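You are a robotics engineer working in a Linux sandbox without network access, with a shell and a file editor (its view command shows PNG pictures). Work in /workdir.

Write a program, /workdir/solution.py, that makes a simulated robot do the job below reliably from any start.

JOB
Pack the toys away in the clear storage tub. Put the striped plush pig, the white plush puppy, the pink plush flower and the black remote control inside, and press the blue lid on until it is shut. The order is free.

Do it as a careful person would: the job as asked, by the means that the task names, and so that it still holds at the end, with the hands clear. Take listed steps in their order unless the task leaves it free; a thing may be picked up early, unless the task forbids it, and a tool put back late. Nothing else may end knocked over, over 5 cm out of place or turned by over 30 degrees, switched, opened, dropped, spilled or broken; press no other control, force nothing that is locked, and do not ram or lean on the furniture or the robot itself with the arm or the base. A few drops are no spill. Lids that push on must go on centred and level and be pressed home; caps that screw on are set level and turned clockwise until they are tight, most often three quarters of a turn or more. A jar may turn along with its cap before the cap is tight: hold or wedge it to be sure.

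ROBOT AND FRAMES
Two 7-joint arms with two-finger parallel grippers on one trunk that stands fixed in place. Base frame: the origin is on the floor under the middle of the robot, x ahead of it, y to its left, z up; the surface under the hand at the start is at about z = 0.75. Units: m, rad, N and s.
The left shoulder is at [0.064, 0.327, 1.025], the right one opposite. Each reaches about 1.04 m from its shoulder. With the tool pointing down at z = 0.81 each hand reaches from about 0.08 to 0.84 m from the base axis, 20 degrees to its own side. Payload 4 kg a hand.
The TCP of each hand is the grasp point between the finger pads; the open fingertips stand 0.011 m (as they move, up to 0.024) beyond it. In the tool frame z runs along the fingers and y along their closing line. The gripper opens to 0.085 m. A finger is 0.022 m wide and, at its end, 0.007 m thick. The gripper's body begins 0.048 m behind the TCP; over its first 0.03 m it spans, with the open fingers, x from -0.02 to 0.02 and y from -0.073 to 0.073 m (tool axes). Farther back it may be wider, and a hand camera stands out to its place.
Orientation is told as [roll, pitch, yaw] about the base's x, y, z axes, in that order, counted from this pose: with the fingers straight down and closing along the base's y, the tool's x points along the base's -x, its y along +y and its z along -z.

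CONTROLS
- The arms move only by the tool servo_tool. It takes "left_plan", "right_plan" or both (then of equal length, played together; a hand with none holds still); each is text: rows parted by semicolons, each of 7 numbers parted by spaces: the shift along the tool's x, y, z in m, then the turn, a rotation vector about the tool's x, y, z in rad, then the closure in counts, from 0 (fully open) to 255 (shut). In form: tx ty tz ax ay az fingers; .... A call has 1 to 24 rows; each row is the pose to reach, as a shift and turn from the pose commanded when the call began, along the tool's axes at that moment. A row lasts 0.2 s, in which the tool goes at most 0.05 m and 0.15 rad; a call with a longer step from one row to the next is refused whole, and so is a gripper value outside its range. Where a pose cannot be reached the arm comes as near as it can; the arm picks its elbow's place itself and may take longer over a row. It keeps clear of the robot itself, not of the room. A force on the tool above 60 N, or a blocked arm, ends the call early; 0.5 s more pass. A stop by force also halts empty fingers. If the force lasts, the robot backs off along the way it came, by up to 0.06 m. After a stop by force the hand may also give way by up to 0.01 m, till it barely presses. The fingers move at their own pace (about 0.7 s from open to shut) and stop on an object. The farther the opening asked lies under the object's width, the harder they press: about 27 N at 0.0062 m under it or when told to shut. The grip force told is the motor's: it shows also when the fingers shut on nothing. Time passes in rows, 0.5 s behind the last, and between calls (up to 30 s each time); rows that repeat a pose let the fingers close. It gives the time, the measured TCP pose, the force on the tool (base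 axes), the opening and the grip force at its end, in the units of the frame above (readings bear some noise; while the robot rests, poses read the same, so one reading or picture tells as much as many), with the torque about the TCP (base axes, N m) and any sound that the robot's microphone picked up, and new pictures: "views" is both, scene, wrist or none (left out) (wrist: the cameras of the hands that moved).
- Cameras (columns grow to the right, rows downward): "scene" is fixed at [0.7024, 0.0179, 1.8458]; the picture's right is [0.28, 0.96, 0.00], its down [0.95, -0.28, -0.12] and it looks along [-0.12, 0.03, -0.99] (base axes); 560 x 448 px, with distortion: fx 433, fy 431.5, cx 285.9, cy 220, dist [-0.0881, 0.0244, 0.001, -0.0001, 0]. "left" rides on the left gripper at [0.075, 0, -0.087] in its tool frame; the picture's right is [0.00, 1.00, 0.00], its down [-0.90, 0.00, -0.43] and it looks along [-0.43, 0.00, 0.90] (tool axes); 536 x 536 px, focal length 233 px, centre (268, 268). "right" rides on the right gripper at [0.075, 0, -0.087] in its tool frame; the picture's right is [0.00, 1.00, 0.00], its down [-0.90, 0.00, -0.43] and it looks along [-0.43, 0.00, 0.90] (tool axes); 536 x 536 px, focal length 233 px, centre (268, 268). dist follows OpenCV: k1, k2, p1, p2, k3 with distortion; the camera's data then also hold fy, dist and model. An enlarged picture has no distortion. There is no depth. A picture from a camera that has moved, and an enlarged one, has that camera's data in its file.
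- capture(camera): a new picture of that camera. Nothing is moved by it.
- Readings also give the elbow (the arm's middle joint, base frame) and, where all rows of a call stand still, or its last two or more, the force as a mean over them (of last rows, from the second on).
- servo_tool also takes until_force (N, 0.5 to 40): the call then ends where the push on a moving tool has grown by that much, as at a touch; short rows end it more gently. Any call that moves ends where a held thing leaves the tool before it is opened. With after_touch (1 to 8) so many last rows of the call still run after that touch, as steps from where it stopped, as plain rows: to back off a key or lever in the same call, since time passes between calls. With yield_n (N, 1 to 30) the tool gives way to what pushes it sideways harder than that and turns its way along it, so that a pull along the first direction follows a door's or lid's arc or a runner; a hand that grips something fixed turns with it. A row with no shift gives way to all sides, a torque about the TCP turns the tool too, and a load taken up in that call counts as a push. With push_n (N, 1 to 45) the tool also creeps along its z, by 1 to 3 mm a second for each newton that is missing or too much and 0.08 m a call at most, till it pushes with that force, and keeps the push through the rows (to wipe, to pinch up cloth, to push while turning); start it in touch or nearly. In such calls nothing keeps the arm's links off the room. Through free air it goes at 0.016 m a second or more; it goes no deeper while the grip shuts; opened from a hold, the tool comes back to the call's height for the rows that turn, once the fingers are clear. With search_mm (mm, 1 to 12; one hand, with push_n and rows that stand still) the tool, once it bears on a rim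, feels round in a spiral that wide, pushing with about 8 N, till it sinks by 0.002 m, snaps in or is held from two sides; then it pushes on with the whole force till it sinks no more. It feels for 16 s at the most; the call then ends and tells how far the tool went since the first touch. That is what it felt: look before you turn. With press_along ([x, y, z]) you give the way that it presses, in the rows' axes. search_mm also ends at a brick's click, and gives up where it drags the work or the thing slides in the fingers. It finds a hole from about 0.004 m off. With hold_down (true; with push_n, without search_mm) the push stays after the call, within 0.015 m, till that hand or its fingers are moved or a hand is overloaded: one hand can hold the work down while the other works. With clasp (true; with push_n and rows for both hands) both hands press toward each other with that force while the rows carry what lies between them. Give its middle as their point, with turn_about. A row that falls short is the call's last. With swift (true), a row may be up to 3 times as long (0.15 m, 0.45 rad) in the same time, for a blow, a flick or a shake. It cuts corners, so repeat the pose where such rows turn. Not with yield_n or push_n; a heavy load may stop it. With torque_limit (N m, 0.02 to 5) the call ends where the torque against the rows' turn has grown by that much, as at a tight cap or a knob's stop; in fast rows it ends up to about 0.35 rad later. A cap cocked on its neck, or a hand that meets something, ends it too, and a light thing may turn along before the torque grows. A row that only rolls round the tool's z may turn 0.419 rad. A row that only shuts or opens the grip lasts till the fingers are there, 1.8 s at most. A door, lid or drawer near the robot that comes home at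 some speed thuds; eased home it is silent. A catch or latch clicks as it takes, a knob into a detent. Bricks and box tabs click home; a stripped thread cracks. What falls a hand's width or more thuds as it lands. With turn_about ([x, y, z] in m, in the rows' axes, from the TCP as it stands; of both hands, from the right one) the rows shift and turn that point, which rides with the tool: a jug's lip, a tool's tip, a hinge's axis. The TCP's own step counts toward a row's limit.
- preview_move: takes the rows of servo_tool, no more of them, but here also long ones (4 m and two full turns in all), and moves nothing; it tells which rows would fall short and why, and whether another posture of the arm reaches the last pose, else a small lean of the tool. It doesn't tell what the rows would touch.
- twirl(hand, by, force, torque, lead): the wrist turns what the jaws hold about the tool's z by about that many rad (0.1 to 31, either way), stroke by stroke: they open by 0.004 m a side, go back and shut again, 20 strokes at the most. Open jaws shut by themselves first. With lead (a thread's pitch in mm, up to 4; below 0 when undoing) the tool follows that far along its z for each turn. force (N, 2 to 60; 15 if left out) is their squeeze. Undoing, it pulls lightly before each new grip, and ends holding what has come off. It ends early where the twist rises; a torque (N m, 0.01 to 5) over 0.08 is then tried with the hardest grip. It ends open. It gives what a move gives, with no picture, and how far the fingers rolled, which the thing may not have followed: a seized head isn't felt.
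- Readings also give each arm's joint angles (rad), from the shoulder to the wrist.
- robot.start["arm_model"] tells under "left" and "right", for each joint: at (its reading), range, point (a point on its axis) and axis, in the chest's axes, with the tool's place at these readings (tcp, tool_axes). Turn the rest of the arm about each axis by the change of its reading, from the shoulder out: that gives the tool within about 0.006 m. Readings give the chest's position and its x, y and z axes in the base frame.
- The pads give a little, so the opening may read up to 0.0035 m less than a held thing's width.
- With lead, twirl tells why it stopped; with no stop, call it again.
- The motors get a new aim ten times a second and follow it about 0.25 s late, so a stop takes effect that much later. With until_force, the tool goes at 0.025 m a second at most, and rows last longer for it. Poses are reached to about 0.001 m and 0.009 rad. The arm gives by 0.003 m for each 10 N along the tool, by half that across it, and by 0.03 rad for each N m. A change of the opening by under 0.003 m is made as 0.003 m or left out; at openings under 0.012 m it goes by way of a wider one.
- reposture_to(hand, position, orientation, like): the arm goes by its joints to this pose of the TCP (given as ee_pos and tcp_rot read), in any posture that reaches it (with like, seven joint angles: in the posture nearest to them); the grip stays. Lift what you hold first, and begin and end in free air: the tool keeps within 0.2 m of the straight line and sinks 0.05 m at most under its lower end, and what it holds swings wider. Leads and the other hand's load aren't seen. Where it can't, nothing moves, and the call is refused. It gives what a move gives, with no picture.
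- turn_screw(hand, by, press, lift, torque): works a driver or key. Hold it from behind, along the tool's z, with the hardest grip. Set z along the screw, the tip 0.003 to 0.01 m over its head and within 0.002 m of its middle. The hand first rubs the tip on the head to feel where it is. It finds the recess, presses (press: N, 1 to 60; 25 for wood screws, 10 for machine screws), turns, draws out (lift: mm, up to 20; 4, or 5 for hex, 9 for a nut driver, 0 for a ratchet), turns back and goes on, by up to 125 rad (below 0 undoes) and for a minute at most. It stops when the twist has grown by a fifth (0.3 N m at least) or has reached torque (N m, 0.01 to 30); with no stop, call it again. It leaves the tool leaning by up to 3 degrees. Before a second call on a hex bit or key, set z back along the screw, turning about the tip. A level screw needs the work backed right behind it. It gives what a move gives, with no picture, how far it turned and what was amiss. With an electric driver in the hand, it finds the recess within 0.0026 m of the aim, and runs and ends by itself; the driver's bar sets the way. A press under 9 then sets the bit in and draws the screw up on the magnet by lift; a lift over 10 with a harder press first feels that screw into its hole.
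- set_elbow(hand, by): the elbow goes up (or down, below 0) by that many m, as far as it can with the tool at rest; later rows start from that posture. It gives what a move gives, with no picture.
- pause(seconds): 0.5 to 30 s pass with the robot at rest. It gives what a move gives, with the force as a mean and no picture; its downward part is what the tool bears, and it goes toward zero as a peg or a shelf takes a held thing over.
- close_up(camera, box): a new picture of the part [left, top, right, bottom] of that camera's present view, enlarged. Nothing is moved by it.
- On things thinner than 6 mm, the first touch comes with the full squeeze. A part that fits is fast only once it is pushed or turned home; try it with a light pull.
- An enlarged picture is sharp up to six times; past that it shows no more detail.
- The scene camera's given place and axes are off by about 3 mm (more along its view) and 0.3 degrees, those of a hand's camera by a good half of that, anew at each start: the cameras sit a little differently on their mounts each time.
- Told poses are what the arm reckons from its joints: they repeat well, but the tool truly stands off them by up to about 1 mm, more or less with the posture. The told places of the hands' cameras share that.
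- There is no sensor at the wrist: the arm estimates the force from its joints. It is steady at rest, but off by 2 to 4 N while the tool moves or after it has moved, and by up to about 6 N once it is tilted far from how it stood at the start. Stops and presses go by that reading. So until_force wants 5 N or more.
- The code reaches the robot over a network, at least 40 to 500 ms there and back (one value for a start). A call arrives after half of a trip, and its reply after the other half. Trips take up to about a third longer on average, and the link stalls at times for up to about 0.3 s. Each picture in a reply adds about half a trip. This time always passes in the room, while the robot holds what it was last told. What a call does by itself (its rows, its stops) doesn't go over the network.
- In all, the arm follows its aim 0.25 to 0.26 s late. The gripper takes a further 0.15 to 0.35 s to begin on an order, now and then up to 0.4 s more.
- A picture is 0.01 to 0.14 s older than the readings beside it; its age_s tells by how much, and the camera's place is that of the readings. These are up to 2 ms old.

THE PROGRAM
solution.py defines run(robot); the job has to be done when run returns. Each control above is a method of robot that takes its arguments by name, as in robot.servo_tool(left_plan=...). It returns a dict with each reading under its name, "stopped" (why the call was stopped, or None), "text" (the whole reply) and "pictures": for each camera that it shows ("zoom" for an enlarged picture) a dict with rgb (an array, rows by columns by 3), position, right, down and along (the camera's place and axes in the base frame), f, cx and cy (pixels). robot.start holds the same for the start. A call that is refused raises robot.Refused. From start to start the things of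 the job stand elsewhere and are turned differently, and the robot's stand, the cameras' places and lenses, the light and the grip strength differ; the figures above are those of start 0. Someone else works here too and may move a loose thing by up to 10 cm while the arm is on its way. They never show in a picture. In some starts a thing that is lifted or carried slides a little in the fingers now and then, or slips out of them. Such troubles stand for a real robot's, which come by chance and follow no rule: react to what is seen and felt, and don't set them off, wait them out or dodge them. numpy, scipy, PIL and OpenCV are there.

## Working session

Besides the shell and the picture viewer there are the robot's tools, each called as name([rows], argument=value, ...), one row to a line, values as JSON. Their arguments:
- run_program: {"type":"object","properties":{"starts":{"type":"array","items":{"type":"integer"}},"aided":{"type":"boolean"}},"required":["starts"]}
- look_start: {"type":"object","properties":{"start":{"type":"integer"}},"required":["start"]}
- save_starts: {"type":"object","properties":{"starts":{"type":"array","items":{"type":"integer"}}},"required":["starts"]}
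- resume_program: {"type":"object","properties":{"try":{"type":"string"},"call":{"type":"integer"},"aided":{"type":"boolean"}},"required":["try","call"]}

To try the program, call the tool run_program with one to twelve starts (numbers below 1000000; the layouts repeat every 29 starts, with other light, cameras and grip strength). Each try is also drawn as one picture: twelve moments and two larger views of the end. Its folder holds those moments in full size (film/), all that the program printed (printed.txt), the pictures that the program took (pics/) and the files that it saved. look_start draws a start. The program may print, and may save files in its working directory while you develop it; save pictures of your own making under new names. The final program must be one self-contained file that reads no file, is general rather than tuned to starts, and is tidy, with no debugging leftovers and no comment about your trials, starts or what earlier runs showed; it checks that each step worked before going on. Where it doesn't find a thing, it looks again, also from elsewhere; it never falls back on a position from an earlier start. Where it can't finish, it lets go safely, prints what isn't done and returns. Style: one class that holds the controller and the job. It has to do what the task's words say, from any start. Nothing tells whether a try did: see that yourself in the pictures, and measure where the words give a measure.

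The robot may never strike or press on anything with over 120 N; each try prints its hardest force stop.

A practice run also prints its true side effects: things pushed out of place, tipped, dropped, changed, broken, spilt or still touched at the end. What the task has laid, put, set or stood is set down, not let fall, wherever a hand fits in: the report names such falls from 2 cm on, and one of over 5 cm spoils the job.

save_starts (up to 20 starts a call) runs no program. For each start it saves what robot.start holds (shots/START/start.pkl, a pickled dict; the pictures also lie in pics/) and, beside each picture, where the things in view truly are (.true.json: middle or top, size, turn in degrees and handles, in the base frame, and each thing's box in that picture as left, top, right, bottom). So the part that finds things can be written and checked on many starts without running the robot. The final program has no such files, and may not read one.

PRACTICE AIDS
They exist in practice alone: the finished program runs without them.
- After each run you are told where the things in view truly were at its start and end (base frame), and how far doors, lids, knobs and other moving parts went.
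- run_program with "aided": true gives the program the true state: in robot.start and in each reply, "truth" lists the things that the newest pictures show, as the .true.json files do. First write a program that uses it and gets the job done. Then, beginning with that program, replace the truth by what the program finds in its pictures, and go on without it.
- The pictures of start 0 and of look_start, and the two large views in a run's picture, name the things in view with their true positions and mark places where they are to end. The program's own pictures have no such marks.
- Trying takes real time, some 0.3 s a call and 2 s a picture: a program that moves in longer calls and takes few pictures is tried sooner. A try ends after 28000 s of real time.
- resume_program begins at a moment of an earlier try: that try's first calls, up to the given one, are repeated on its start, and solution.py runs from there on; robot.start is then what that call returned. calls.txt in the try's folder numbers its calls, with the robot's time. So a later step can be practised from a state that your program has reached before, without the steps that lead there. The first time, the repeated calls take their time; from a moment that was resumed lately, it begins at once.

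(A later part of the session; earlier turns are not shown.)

View /workdir/v/a.png

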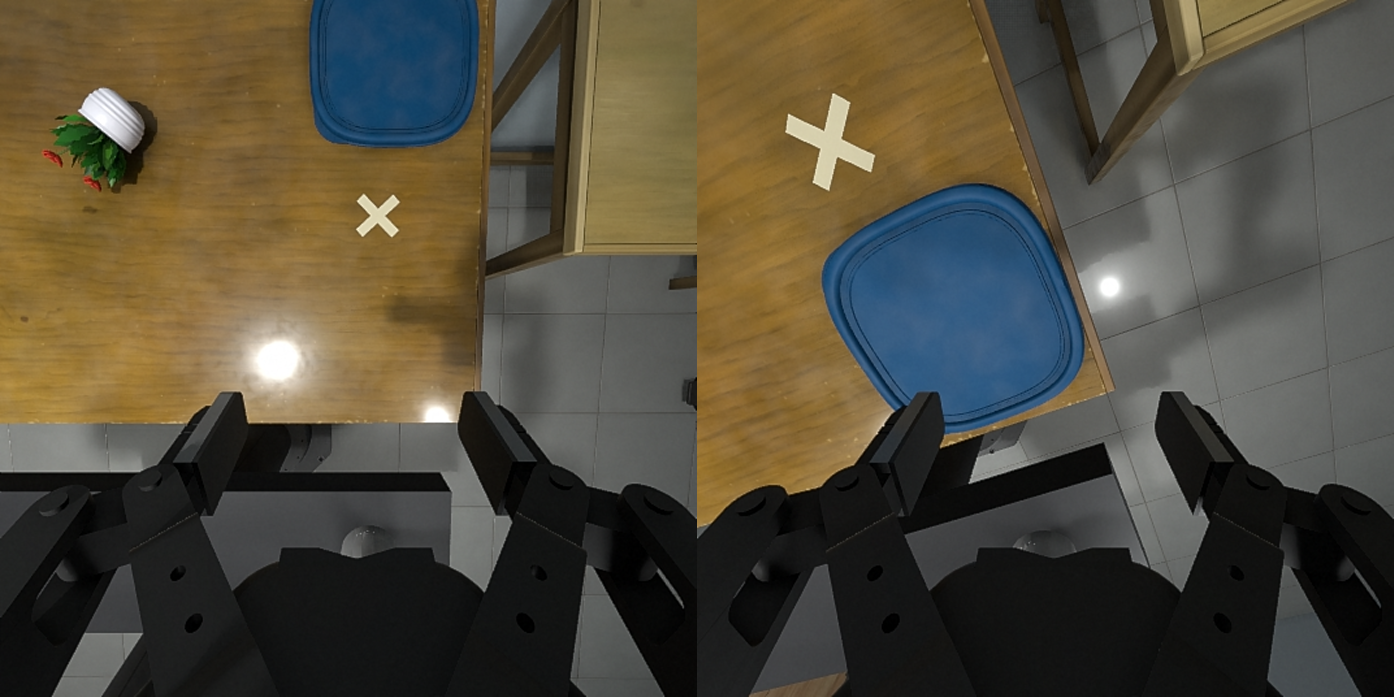

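```bash
cd /workdir; cat -n dev/main.py | sed -n 1,430p
```

```text
     1	"""Packs the remote, flower, pig and puppy into the clear tub and presses the blue lid shut.
     2	
     3	The left hand lays each toy into its own place in the tub.  The lid is too wide and flat to be
     4	pinched from above, so the right hand slides it part way over the table's edge, takes it by its
     5	faces, lays it on the rim and slides it home.  The left hand then presses it down.
     6	
     7	A thing's place is (x, y, yaw) in the base frame; a hand's pose is a point and a rotation matrix.
     8	"""
     9	from itertools import product
    10	
    11	import cv2
    12	import numpy as np
    13	from numpy.linalg import norm
    14	from scipy import fft, ndimage, optimize
    15	from scipy.spatial.transform import Rotation
    16	
    17	UP = np.array([0.0, 0.0, 1.0])
    18	TOOL_DOWN = np.diag([-1.0, 1.0, -1.0])
    19	TABLE = 0.75
    20	RIM = TABLE + 0.104
    21	LID_THICKNESS = 0.011
    22	LID_SEATED = RIM + 0.006
    23	WORK_AREA = ((0.12, -0.62), (1.06, 0.76))
    24	WRIST_LENGTH = 0.31
    25	ARM_LENGTH = 0.725
    26	PARKED = {'left': ((0.2, 0.7, 1.1), 1.2), 'right': ((0.2, -0.65, 1.1), -1.2)}
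    27	LEVEL_POSTURE = (-1.3, 1.2, 0.1, 1.5, 2.3, -1.8, 1.3)
    28	
    29	# Rounded squares: half width and exponent.
    30	OUTLINES = {'tub': (0.111, 3.2), 'lid': (0.1152, 3.3)}
    31	# What a hand must keep clear of: half length, half width, corner radius and height.
    32	BULK = {
    33	    'tub': (0.112, 0.112, 0.07, 0.104), 'plant': (0.06, 0.045, 0.04, 0.08),
    34	    'puppy': (0.07, 0.05, 0.04, 0.04), 'flower': (0.055, 0.055, 0.055, 0.035),
    35	    'pig': (0.055, 0.03, 0.025, 0.05), 'remote': (0.06, 0.018, 0.01, 0.04),
    36	}
    37	
    38	# How things look from above: the height of their outline, their symmetry, the mix of log
    39	# colours that sets them off from wood, and their patches as (colour, x, y, half length,
    40	# half width, exponent, turn).
    41	WOOD, WHITE, PINK = (112, 86, 45), (180, 180, 175), (170, 143, 151)
    42	YELLOW, SOOT = (160, 153, 105), (45, 40, 25)
    43	LOOKS = {
    44	    'puppy': (TABLE + 0.022, 1, (0, 0, 0.6), [
    45	        (WHITE, 0.032, 0, 0.036, 0.048, 2, 0), (WHITE, -0.04, 0, 0.043, 0.029, 3, 0),
    46	        (WHITE, 0.036, 0.062, 0.011, 0.02, 2, 0), (WHITE, -0.028, 0.038, 0.022, 0.011, 2, -0.6),
    47	        (WHITE, 0.036, -0.062, 0.011, 0.02, 2, 0), (WHITE, -0.028, -0.038, 0.022, 0.011, 2, 0.6)]),
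    48	    'flower': (TABLE + 0.018, 5, (1.6, -3, 1.6), [(PINK, 0, 0, 0.036, 0.036, 2, 0)] + [
    49	        (PINK, 0.035 * np.cos(a), 0.035 * np.sin(a), 0.022, 0.022, 2, 0)
    50	        for a in np.radians(range(36, 360, 72))]),
    51	    'pig': (TABLE + 0.035, 1, (-0.7, 1.1, 0.9), [
    52	        ((190, 100, 110), -0.052, 0, 0.01, 0.013, 2, 0), (YELLOW, -0.018, 0, 0.031, 0.028, 2.4, 0),
    53	        ((70, 52, 44), 0.026, 0, 0.025, 0.027, 2.6, 0), (WHITE, 0.001, 0, 0.004, 0.03, 4, 0),
    54	        (SOOT, -0.006, 0, 0.0035, 0.03, 4, 0), (SOOT, -0.02, 0, 0.0035, 0.028, 4, 0)]),
    55	    'remote': (TABLE + 0.018, 1, (1.7, 0, -0.3), [
    56	        ((60, 60, 60), 0, 0, 0.06, 0.016, 8, 0), ((200, 75, 45), -0.036, -0.018, 0.007, 0.005, 2, 0),
    57	        (YELLOW, 0.043, 0.002, 0.007, 0.007, 2, 0)]),
    58	    'plant': (TABLE + 0.04, 1, (-1.8, 1.6, 0.5), [
    59	        ((37, 80, 31), 0.014, 0, 0.027, 0.046, 2.4, 0), (WHITE, -0.032, 0, 0.025, 0.03, 4, 0)]),
    60	    'lid': (TABLE + 0.007, 4, (-0.6, 0, 0.6), [((26, 62, 92), 0, 0, 0.1152, 0.1152, 3.3, 0)]),
    61	    'tub': (RIM, 4, (-3, 0, 4), [((125, 108, 85), 0, 0, 0.111, 0.111, 3.2, 0)]),
    62	}
    63	CHROMA = np.array([[1, -1, 0], [0, -1, 1]], np.float32)
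    64	SURE = {'puppy': 0.2, 'flower': 0.2, 'pig': 0.15, 'remote': 0.15, 'plant': 0.1, 'lid': 0.35, 'tub': 0.42}
    65	
    66	# How a toy is taken: the point along its own axis, a lead along the hand's heading, the number
    67	# of headings that fit it, the opening and the hand's usual lean.
    68	GRASPS = {
    69	    'remote': (0.0, 0.0, 2, 0.065, 0.25), 'flower': (0.0, 0.012, 5, 0.085, 0.3),
    70	    'pig': (0.0, 0.0, 2, 0.085, 0.25), 'puppy': (-0.028, 0.0, 2, 0.085, 0.4),
    71	}
    72	# Where it is laid: the hand's place along and across the tub, the height of what it lies on,
    73	# the hand's sideways lean and the opening that frees it.
    74	SLOTS = {
    75	    'remote': (0.0, -0.037, 0.005, -0.2, 0.042), 'flower': (0.012, 0.02, 0.011, 0.15, 0.079),
    76	    'pig': (-0.028, -0.04, 0.031, -0.25, 0.061), 'puppy': (-0.02, 0.02, 0.041, 0.0, 0.061),
    77	}
    78	EMPTY_GRIP = 0.006
    79	LID_HEADING = np.radians(58)
    80	LID_LEEWAY = np.radians(15)
    81	LID_BITE = 0.026
    82	LID_SHORT = 0.03
    83	
    84	
    85	class Packer:
    86	    def __init__(self, robot):
    87	        self.robot = robot
    88	        self.state = robot.start
    89	        self.arms = {hand: self.read_arm(robot.start, hand) for hand in PARKED}
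    90	        self.opening = {hand: 0.085 for hand in PARKED}
    91	        self.places = {}
    92	        self.templates = {}
    93	        self.packed = {}
    94	        self.stick_side = 1
    95	        self.edges = None
    96	        self.bias = np.zeros(3)
    97	        self.snapped = False
    98	
    99	    # Geometry
   100	
   101	    @staticmethod
   102	    def toward(angle):
   103	        return np.array([np.cos(angle), np.sin(angle), 0.0])
   104	
   105	    @staticmethod
   106	    def wrap(angle, period=2 * np.pi):
   107	        return (angle + period / 2) % period - period / 2
   108	
   109	    @staticmethod
   110	    def point(place, z):
   111	        return np.array([place[0], place[1], z])
   112	
   113	    @staticmethod
   114	    def downward(heading, lean=0.0, roll=0.0):
   115	        """A hand that points down, its camera toward `heading`, its tips leaning that way."""
   116	        return Rotation.from_euler('ZXY', [heading, roll, -lean]).as_matrix() @ np.diag([1.0, -1, -1])
   117	
   118	    def level(self, heading):
   119	        """A hand that points level toward `heading`, one finger above the other."""
   120	        return np.column_stack([self.toward(heading + np.pi / 2), UP, self.toward(heading)])
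   121	
   122	    @staticmethod
   123	    def radius(half, power, angle):
   124	        """From the middle of a rounded square to its outline."""
   125	        return half / (abs(np.cos(angle)) ** power + abs(np.sin(angle)) ** power) ** (1 / power)
   126	
   127	    @staticmethod
   128	    def tip_length(opening):
   129	        return 0.0238 - 0.0128 * (opening / 0.085) ** 2.5
   130	
   131	    def tip_drop(self, axes, opening):
   132	        """How far the lowest corner of the fingertips lies under the TCP."""
   133	        return abs(axes[2]) @ [0.011, opening / 2 + 0.007, self.tip_length(opening)]
   134	
   135	    def clearance(self, tcp, axes, opening, skip=()):
   136	        """The least gap between a hand, taken as a set of balls, and the known things."""
   137	        balls = np.array(
   138	            [(0, side * y, z, r) for side in (-1, 1) for y, z, r in (
   139	                (opening / 2 + 0.003, 0.005, 0.01), (opening / 2 + 0.012, -0.03, 0.012),
   140	                (0.042 + opening / 6, -0.065, 0.018))]
   141	            + [(0.075, 0, -0.095, 0.025), (0, 0, -0.09, 0.04), (0, 0, -0.15, 0.05),
   142	               (0, 0, -0.22, 0.05), (0, 0, -0.3, 0.05)])
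   143	        points = tcp + balls[:, :3] @ axes.T
   144	        least = 1.0
   145	        for name, (x, y, yaw) in self.places.items():
   146	            if name in BULK and name not in skip:
   147	                length, width, corner, height = BULK[name]
   148	                local = (points[:, 0] - x + 1j * (points[:, 1] - y)) * np.exp(-1j * yaw)
   149	                beyond = np.maximum([abs(local.real) - length + corner, abs(local.imag) - width + corner], 0)
   150	                aside, above = norm(beyond, axis=0) - corner, points[:, 2] - TABLE - height
   151	                gap = np.where((aside > 0) & (above > 0), np.hypot(aside, above), np.maximum(aside, above))
   152	                least = min(least, (gap - balls[:, 3]).min())
   153	        return least
   154	
   155	    # Arm model
   156	
   157	    @staticmethod
   158	    def read_arm(start, hand):
   159	        model, chest = start['arm_model'][hand], np.array(start['chest axes']).T
   160	        origin = np.array(start['chest position'])
   161	        spins = np.array(model['axis']) @ chest.T
   162	        return {'at': np.array(model['at']), 'range': np.array(model['range']),
   163	                'points': np.array(model['point']) @ chest.T + origin,
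   164	                'spins': spins / norm(spins, axis=1)[:, None],
   165	                'tcp': chest @ model['tcp'] + origin,
   166	                'axes': Rotation.from_matrix(chest @ np.array(model['tool_axes']).T).as_matrix()}
   167	
   168	    def forward(self, hand, joints):
   169	        """The TCP's pose at these joint angles, and its Jacobian."""
   170	        arm = self.arms[hand]
   171	        turns = Rotation.from_rotvec(arm['spins'] * (joints - arm['at'])[:, None]).as_matrix()
   172	        turn, shift, points, spins = np.eye(3), np.zeros(3), [], []
   173	        for point, spin, step in zip(arm['points'], arm['spins'], turns):
   174	            points.append(turn @ point + shift)
   175	            spins.append(turn @ spin)
   176	            turn = turn @ step
   177	            shift = points[-1] - turn @ point
   178	        tcp = turn @ arm['tcp'] + shift
   179	        jacobian = np.vstack([np.cross(spins, tcp - points).T, WRIST_LENGTH * np.transpose(spins)])
   180	        return tcp, turn @ arm['axes'], jacobian
   181	
   182	    def bearing(self, hand, place):
   183	        shoulder = self.arms[hand]['points'][1]
   184	        return np.arctan2(place[1] - shoulder[1], place[0] - shoulder[0])
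   185	
   186	    def within_reach(self, hand, tcp, axes):
   187	        return 0.27 < norm(tcp - WRIST_LENGTH * axes[:, 2] - self.arms[hand]['points'][1]) < ARM_LENGTH
   188	
   189	    def posture(self, hand, tcp, axes, seed=None):
   190	        """Joint angles with the elbow up that reach the pose, or None."""
   191	        arm = self.arms[hand]
   192	        if seed is None:
   193	            sense, bearing = arm['spins'][0][2], self.bearing(hand, tcp - WRIST_LENGTH * axes[:, 2])
   194	            twist = self.wrap(np.arctan2(axes[1, 0], axes[0, 0]) - bearing)
   195	            seed = (sense * bearing, 0.6, 0, 1.2, 0, 1.2, sense * twist)
   196	        joints, (low, high) = np.array(seed, float), (arm['range'] + [0.06, -0.06]).T
   197	        for _ in range(60):
   198	            place, turn, jacobian = self.forward(hand, joints)
   199	            miss = np.r_[tcp - place, WRIST_LENGTH * Rotation.from_matrix(axes @ turn.T).as_rotvec()]
   200	            if norm(miss) < 3e-4:
   201	                return joints
   202	            for _ in range(2):
   203	                step = jacobian.T @ np.linalg.solve(jacobian @ jacobian.T + 4e-4 * np.eye(6), miss)
   204	                jacobian[:, (joints <= low) & (step < 0) | (joints >= high) & (step > 0)] = 0
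   205	            joints = np.clip(joints + step * min(1, 0.4 / abs(step).max()), low, high)
   206	        return None
   207	
   208	    # Motion
   209	
   210	    def pose(self, hand):
   211	        turn = Rotation.from_euler('xyz', self.state[hand + '_tcp_rot']).as_matrix()
   212	        return np.array(self.state[hand + '_ee_pos']), turn @ TOOL_DOWN
   213	
   214	    def width(self, hand):
   215	        return self.state[hand + '_gripper_width']
   216	
   217	    def holds(self, hand):
   218	        return self.opening[hand] == 0 and self.width(hand) > EMPTY_GRIP
   219	
   220	    def call(self, control, **arguments):
   221	        """Calls a control of the robot, and listens for the lid's snap."""
   222	        reply = getattr(self.robot, control)(**arguments)
   223	        self.snapped |= 'snap' in str(reply.get('heard'))
   224	        return reply
   225	
   226	    def servo(self, hand, rows, **options):
   227	        """Plays rows of (shift, turn, opening), given in base axes; tells whether all of them ran."""
   228	        axes = self.pose(hand)[1]
   229	        plan = []
   230	        for shift, turn, opening in rows:
   231	            counts = np.interp(opening, [0, 0.018, 0.028, 0.0417, 0.0651, 0.0792, 0.085],
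   232	                               [255, 200, 170, 130, 60, 20, 0])
   233	            plan.append(' '.join(f'{value:.5f}' for value in (*shift @ axes, *turn @ axes)) + f' {counts:.0f}')
   234	        self.opening[hand] = rows[-1][2]
   235	        self.state = self.call('servo_tool', **{hand + '_plan': '; '.join(plan)}, **options)
   236	        return not self.state['stopped']
   237	
   238	    def shift(self, hand, shift, turn=(0, 0, 0), step=0.045, **options):
   239	        """A straight move from the pose last commanded."""
   240	        shift, turn = np.asarray(shift, float), np.asarray(turn, float)
   241	        count = int(max(norm(shift) / step, norm(turn) / 0.14)) + 1
   242	        for done in range(0, count, 24):
   243	            parts = np.arange(1, min(count - done, 24) + 1) / count
   244	            if not self.servo(hand, [(shift * k, turn * k, self.opening[hand]) for k in parts], **options):
   245	                return False
   246	        return True
   247	
   248	    def move(self, hand, tcp, axes=None, **options):
   249	        """A straight move to a pose; tells whether the hand got there."""
   250	        here, now = self.pose(hand)
   251	        turn = Rotation.from_matrix((now if axes is None else axes) @ now.T).as_rotvec()
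   252	        return self.shift(hand, tcp - here, turn, **options) and norm(self.pose(hand)[0] - tcp) < 0.015
   253	
   254	    def swing(self, hand, tcp, axes, seed=None):
   255	        """A move by the joints through free air, into a posture with the elbow up."""
   256	        joints = self.posture(hand, tcp, axes, seed)
   257	        joints = seed if joints is None else joints.tolist()
   258	        like = {'like': list(joints)} if joints else {}
   259	        angles = Rotation.from_matrix(axes @ TOOL_DOWN.T).as_euler('xyz')
   260	        try:
   261	            self.state = self.call(
   262	                'reposture_to', hand=hand, position=[float(v) for v in tcp], orientation=angles.tolist(), **like)
   263	        except self.robot.Refused:
   264	            return self.move(hand, tcp, axes)
   265	        return norm(self.pose(hand)[0] - tcp) < 0.015
   266	
   267	    def grip(self, hand, opening):
   268	        self.servo(hand, [(np.zeros(3), np.zeros(3), opening)])
   269	
   270	    def rise(self, hand, z=0.97):
   271	        """Up into free air; a hand that leans down also draws back a little."""
   272	        tcp, axes = self.pose(hand)
   273	        if tcp[2] < z - 0.005:
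   274	            self.shift(hand, (z - tcp[2]) * (UP - 0.8 * self.point(axes[:, 2], 0) * abs(axes[2, 2])), step=0.035)
   275	
   276	    def park(self, hand):
   277	        tcp, heading = PARKED[hand]
   278	        if norm(self.pose(hand)[0] - tcp) > 0.02:
   279	            self.rise(hand)
   280	            self.swing(hand, np.array(tcp), self.downward(heading))
   281	
   282	    # Vision
   283	
   284	    def picture(self, camera):
   285	        picture = self.call('capture', camera=camera)['pictures'][camera]
   286	        if camera != 'scene':
   287	            rows, columns = np.indices(picture['rgb'].shape[:2])
   288	            aside = abs(columns - picture['cx']) - 1000 * self.width(camera)
   289	            below = rows - picture['cy']
   290	            picture['gripper'] = (below > 140) | (aside > -10) & (below > 15 + 0.5 * np.maximum(aside - 35, 0))
   291	        return picture
   292	
   293	    def enlarged(self, point, half):
   294	        """An enlarged part of the scene camera's view round a point."""
   295	        scene = self.scene
   296	        size = np.array(scene['rgb'].shape[1::-1])
   297	        reach = half * scene['f'] / norm(point - scene['position'])
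   298	        middle = np.clip(self.project(scene, point), reach, size - reach)
   299	        box = [int(v) for v in (*(middle - reach), *(middle + reach))]
   300	        return self.call('close_up', camera='scene', box=box)['pictures']['zoom']
   301	
   302	    @staticmethod
   303	    def project(picture, points):
   304	        rays = points - picture['position']
   305	        depth = np.maximum(rays @ picture['along'], 1e-3)
   306	        x, y = rays @ picture['right'] / depth, rays @ picture['down'] / depth
   307	        if picture.get('dist') is not None:
   308	            k1, k2, p1, p2, k3 = picture['dist']
   309	            r = np.minimum(x * x + y * y, 1.5)
   310	            gain = 1 + k1 * r + k2 * r * r + k3 * r ** 3
   311	            x, y = (x * gain + 2 * p1 * x * y + p2 * (r + 2 * x * x),
   312	                    y * gain + 2 * p2 * x * y + p1 * (r + 2 * y * y))
   313	        return np.stack([picture['cx'] + picture['f'] * x,
   314	                         picture['cy'] + picture.get('fy', picture['f']) * y], -1)
   315	
   316	    def plan_view(self, picture, z, low, high, cell):
   317	        """Log colours of the level plane at height z (rows along x), and where it is in sight."""
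   318	        x, y = np.meshgrid(np.arange(low[0], high[0], cell), np.arange(low[1], high[1], cell), indexing='ij')
   319	        u, v = np.float32(self.project(picture, np.dstack([x, y, np.full_like(x, z)]))).transpose(2, 0, 1)
   320	        blur = max(0.4, 0.4 * cell * picture['f'] / max(picture['position'][2] - z, 0.1))
   321	        rgb = cv2.remap(cv2.GaussianBlur(picture['rgb'], (0, 0), blur), u, v, cv2.INTER_LINEAR,
   322	                        borderMode=cv2.BORDER_REPLICATE)
   323	        free = ~picture.get('gripper', np.zeros(picture['rgb'].shape[:2], bool))
   324	        sight = cv2.remap(np.uint8(free), u, v, cv2.INTER_NEAREST)
   325	        return np.log(np.float32(rgb) + 12), cv2.erode(sight, np.ones((5, 5))) > 0
   326	
   327	    @staticmethod
   328	    def slopes(view, mix, cell):
   329	        """Directions of the sharp edges in a mix of log colours, all of about unit strength."""
   330	        sigma = 0.003 / cell
   331	        mixed = cv2.GaussianBlur(view @ np.float32(mix), (0, 0), sigma)
   332	        slope = np.dstack([cv2.Sobel(mixed, -1, *order, scale=sigma / 8) for order in ((0, 1), (1, 0))])
   333	        soft = 2 * cv2.GaussianBlur(slope, (0, 0), 4 * sigma)
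   334	        return slope / np.sqrt((slope ** 2 + soft ** 2).sum(2, keepdims=True) + 0.08 ** 2)
   335	
   336	    def template(self, name, yaw, cell):
   337	        """A thing drawn on wood: the edges of its two halves, its cells, their hues, the cells round it."""
   338	        if (name, yaw, cell) not in self.templates:
   339	            _, _, mix, patches = LOOKS[name]
   340	            middle = int((max(np.hypot(*patch[1:3]) + 1.2 * max(patch[3:5]) for patch in patches) + 0.02) / cell)
   341	            drawing = np.full((2 * middle + 1, 2 * middle + 1, 4), (*WOOD, 0), np.uint8)
   342	            around = np.linspace(0, 2 * np.pi, 96, endpoint=False)
   343	            for colour, x, y, length, width, power, turn in patches:
   344	                line = self.radius(1, power, around) * (length * np.cos(around) + 1j * width * np.sin(around))
   345	                line = (line * np.exp(1j * turn) + x + 1j * y) * np.exp(1j * yaw) / cell
   346	                corners = np.int32(np.round(16 * (np.column_stack([line.imag, line.real]) + middle)))
   347	                cv2.fillPoly(drawing, [corners], (*colour, 255), cv2.LINE_AA, 4)
   348	            view = np.log(np.float32(drawing[..., :3]) + 12)
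   349	            edges = self.slopes(view, mix, cell)
   350	            edges *= (edges ** 2).sum(2, keepdims=True)
   351	            cells = np.indices(view.shape[:2]) - middle
   352	            left = (cells[1] * np.cos(yaw) > cells[0] * np.sin(yaw))[..., None]
   353	            halves = [half[::-1, ::-1] / norm(half, axis=2).sum() for half in (edges * left, edges * ~left)]
   354	            inside = cv2.erode(drawing[..., 3], np.ones((3, 3))) > 200
   355	            away = cv2.distanceTransform(np.uint8(drawing[..., 3] < 128), cv2.DIST_L2, 3) * cell
   356	            hues = cv2.GaussianBlur(view, (0, 0), 0.002 / cell)[inside] @ CHROMA.T
   357	            self.templates[name, yaw, cell] = halves, cells[:, inside], hues, cells[:, abs(away - 0.011) < 0.005]
   358	        return self.templates[name, yaw, cell]
   359	
   360	    def candidates(self, picture, name, z, area=WORK_AREA, cell=0.003):
   361	        """(score, place) of what looks like the thing at height z by shape and hue, best first."""
   362	        _, symmetry, mix, _ = LOOKS[name]
   363	        view, sight = self.plan_view(picture, z, *area, cell)
   364	        yaws = np.radians(np.arange(0, 360 / symmetry, 10 if symmetry == 1 else 6))
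   365	        middle = len(self.template(name, 0, cell)[0][0]) // 2
   366	        padded = [fft.next_fast_len(size + middle, True) for size in sight.shape]
   367	        spectrum = fft.rfft2(self.slopes(view, mix, cell) * sight[..., None], padded, axes=(0, 1))
   368	        fits = np.array([[fft.irfft2((spectrum * fft.rfft2(half, padded, axes=(0, 1))).sum(2), padded)
   369	                          for half in self.template(name, yaw, cell)[0]] for yaw in yaws])
   370	        fits = np.sqrt(np.maximum(fits, 0).prod(1))[:, middle:middle + len(sight), middle:middle + len(sight.T)]
   371	        shape = fits.max(0)
   372	        peaks = np.argwhere((shape == cv2.dilate(shape, np.ones((9, 9)))) & (shape > 0.15))
   373	        hue = cv2.GaussianBlur(view, (0, 0), 0.002 / cell) @ CHROMA.T
   374	        wooden = (hue[..., 1] < -0.12) & (hue.sum(2) < -0.08) & (hue[..., 0] > -0.1) | (view.min(2) > 5.2)
   375	        loose = {'tub': 3, 'lid': 2.5, 'plant': 2}.get(name, 1)
   376	        last = np.array(sight.shape)[:, None] - 1
   377	        found = []
   378	        for peak in peaks[np.argsort(-shape[tuple(peaks.T)])[:60]]:
   379	            yaw = yaws[fits[:, peak[0], peak[1]].argmax()]
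   380	            _, inside, hues, around = self.template(name, yaw, cell)
   381	            red, blue = (hue[tuple(np.clip(inside + peak[:, None], 0, last))] - hues).T / loose
   382	            alike = np.exp(-0.5 * (((blue - red) / 0.3) ** 2 + ((blue + red) / 0.14) ** 2))
   383	            front = self.toward(yaw)[:2] @ inside > 0
   384	            likeness = np.sqrt(alike[front].mean() * alike[~front].mean())
   385	            on_wood = min(1, 0.3 + wooden[tuple(np.clip(around + peak[:, None], 0, last))].mean())
   386	            found.append((shape[tuple(peak)] * likeness * on_wood, np.r_[area[0] + peak * cell, yaw]))
   387	        return sorted(found, key=lambda item: -item[0])
   388	
   389	    def trace(self, picture, name, place, z):
   390	        """Fits the outline of the rim or the lid at height z; gives (score, place)."""
   391	        cell, low = 0.001, place[:2] - 0.17
   392	        view, sight = self.plan_view(picture, z, low, low + 0.34, cell)
   393	        around = np.linspace(0, 2 * np.pi, 120, endpoint=False)
   394	        line = self.radius(*OUTLINES[name], around) * np.exp(1j * around)
   395	        outward = 1j * (np.roll(line, 1) - np.roll(line, -1))
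   396	        outward /= abs(outward)
   397	
   398	        def sample(image, guess, offset):
   399	            points = ((line + offset * outward) * np.exp(1j * guess[2]) + complex(*guess[:2] - low)) / cell
   400	            return ndimage.map_coordinates(image, [points.real, points.imag], order=1, mode='nearest')
   401	
   402	        for sigma in (0.003, 0.0012):
   403	            mixed = cv2.GaussianBlur(view @ np.float32(LOOKS[name][2]), (0, 0), sigma / cell)
   404	            seen = sample(np.float32(sight), place, 0) > 0.5
   405	
   406	            def misfit(guess):
   407	                contrast = sample(mixed, guess, -sigma) - sample(mixed, guess, sigma)
   408	                return -np.tanh(contrast[seen] / 0.4).sum() / max(seen.sum(), 60)
   409	
   410	            simplex = np.vstack([place, place + np.diag([sigma, sigma, 10 * sigma])])
   411	            best = optimize.minimize(misfit, place, method='Nelder-Mead',
   412	                                     options={'initial_simplex': simplex, 'xatol': 5e-5, 'fatol': 1e-4})
   413	            place = best.x
   414	        return -best.fun, place
   415	
   416	    def in_tub(self, place, margin=0.0):
   417	        x, y, yaw = self.places['tub']
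   418	        local = complex(place[0] - x, place[1] - y) * np.exp(-1j * yaw)
   419	        return abs(local) < self.radius(*OUTLINES['tub'], np.angle(local)) + margin
   420	
   421	    def spot(self, picture, name, near=None, z=None):
   422	        """Likely places of a thing in a picture, best first; toys in the tub don't count."""
   423	        z = z or LOOKS[name][0]
   424	        if near is None:
   425	            found = self.candidates(picture, name, z)
   426	        else:
   427	            reach = 0.3 if name in OUTLINES else 0.22
   428	            found = self.candidates(picture, name, z, (near[:2] - reach, near[:2] + reach), 0.002)
   429	        if name in OUTLINES:
   430	            found = [self.trace(picture, name, place, z) for _, place in found[:3]]
```

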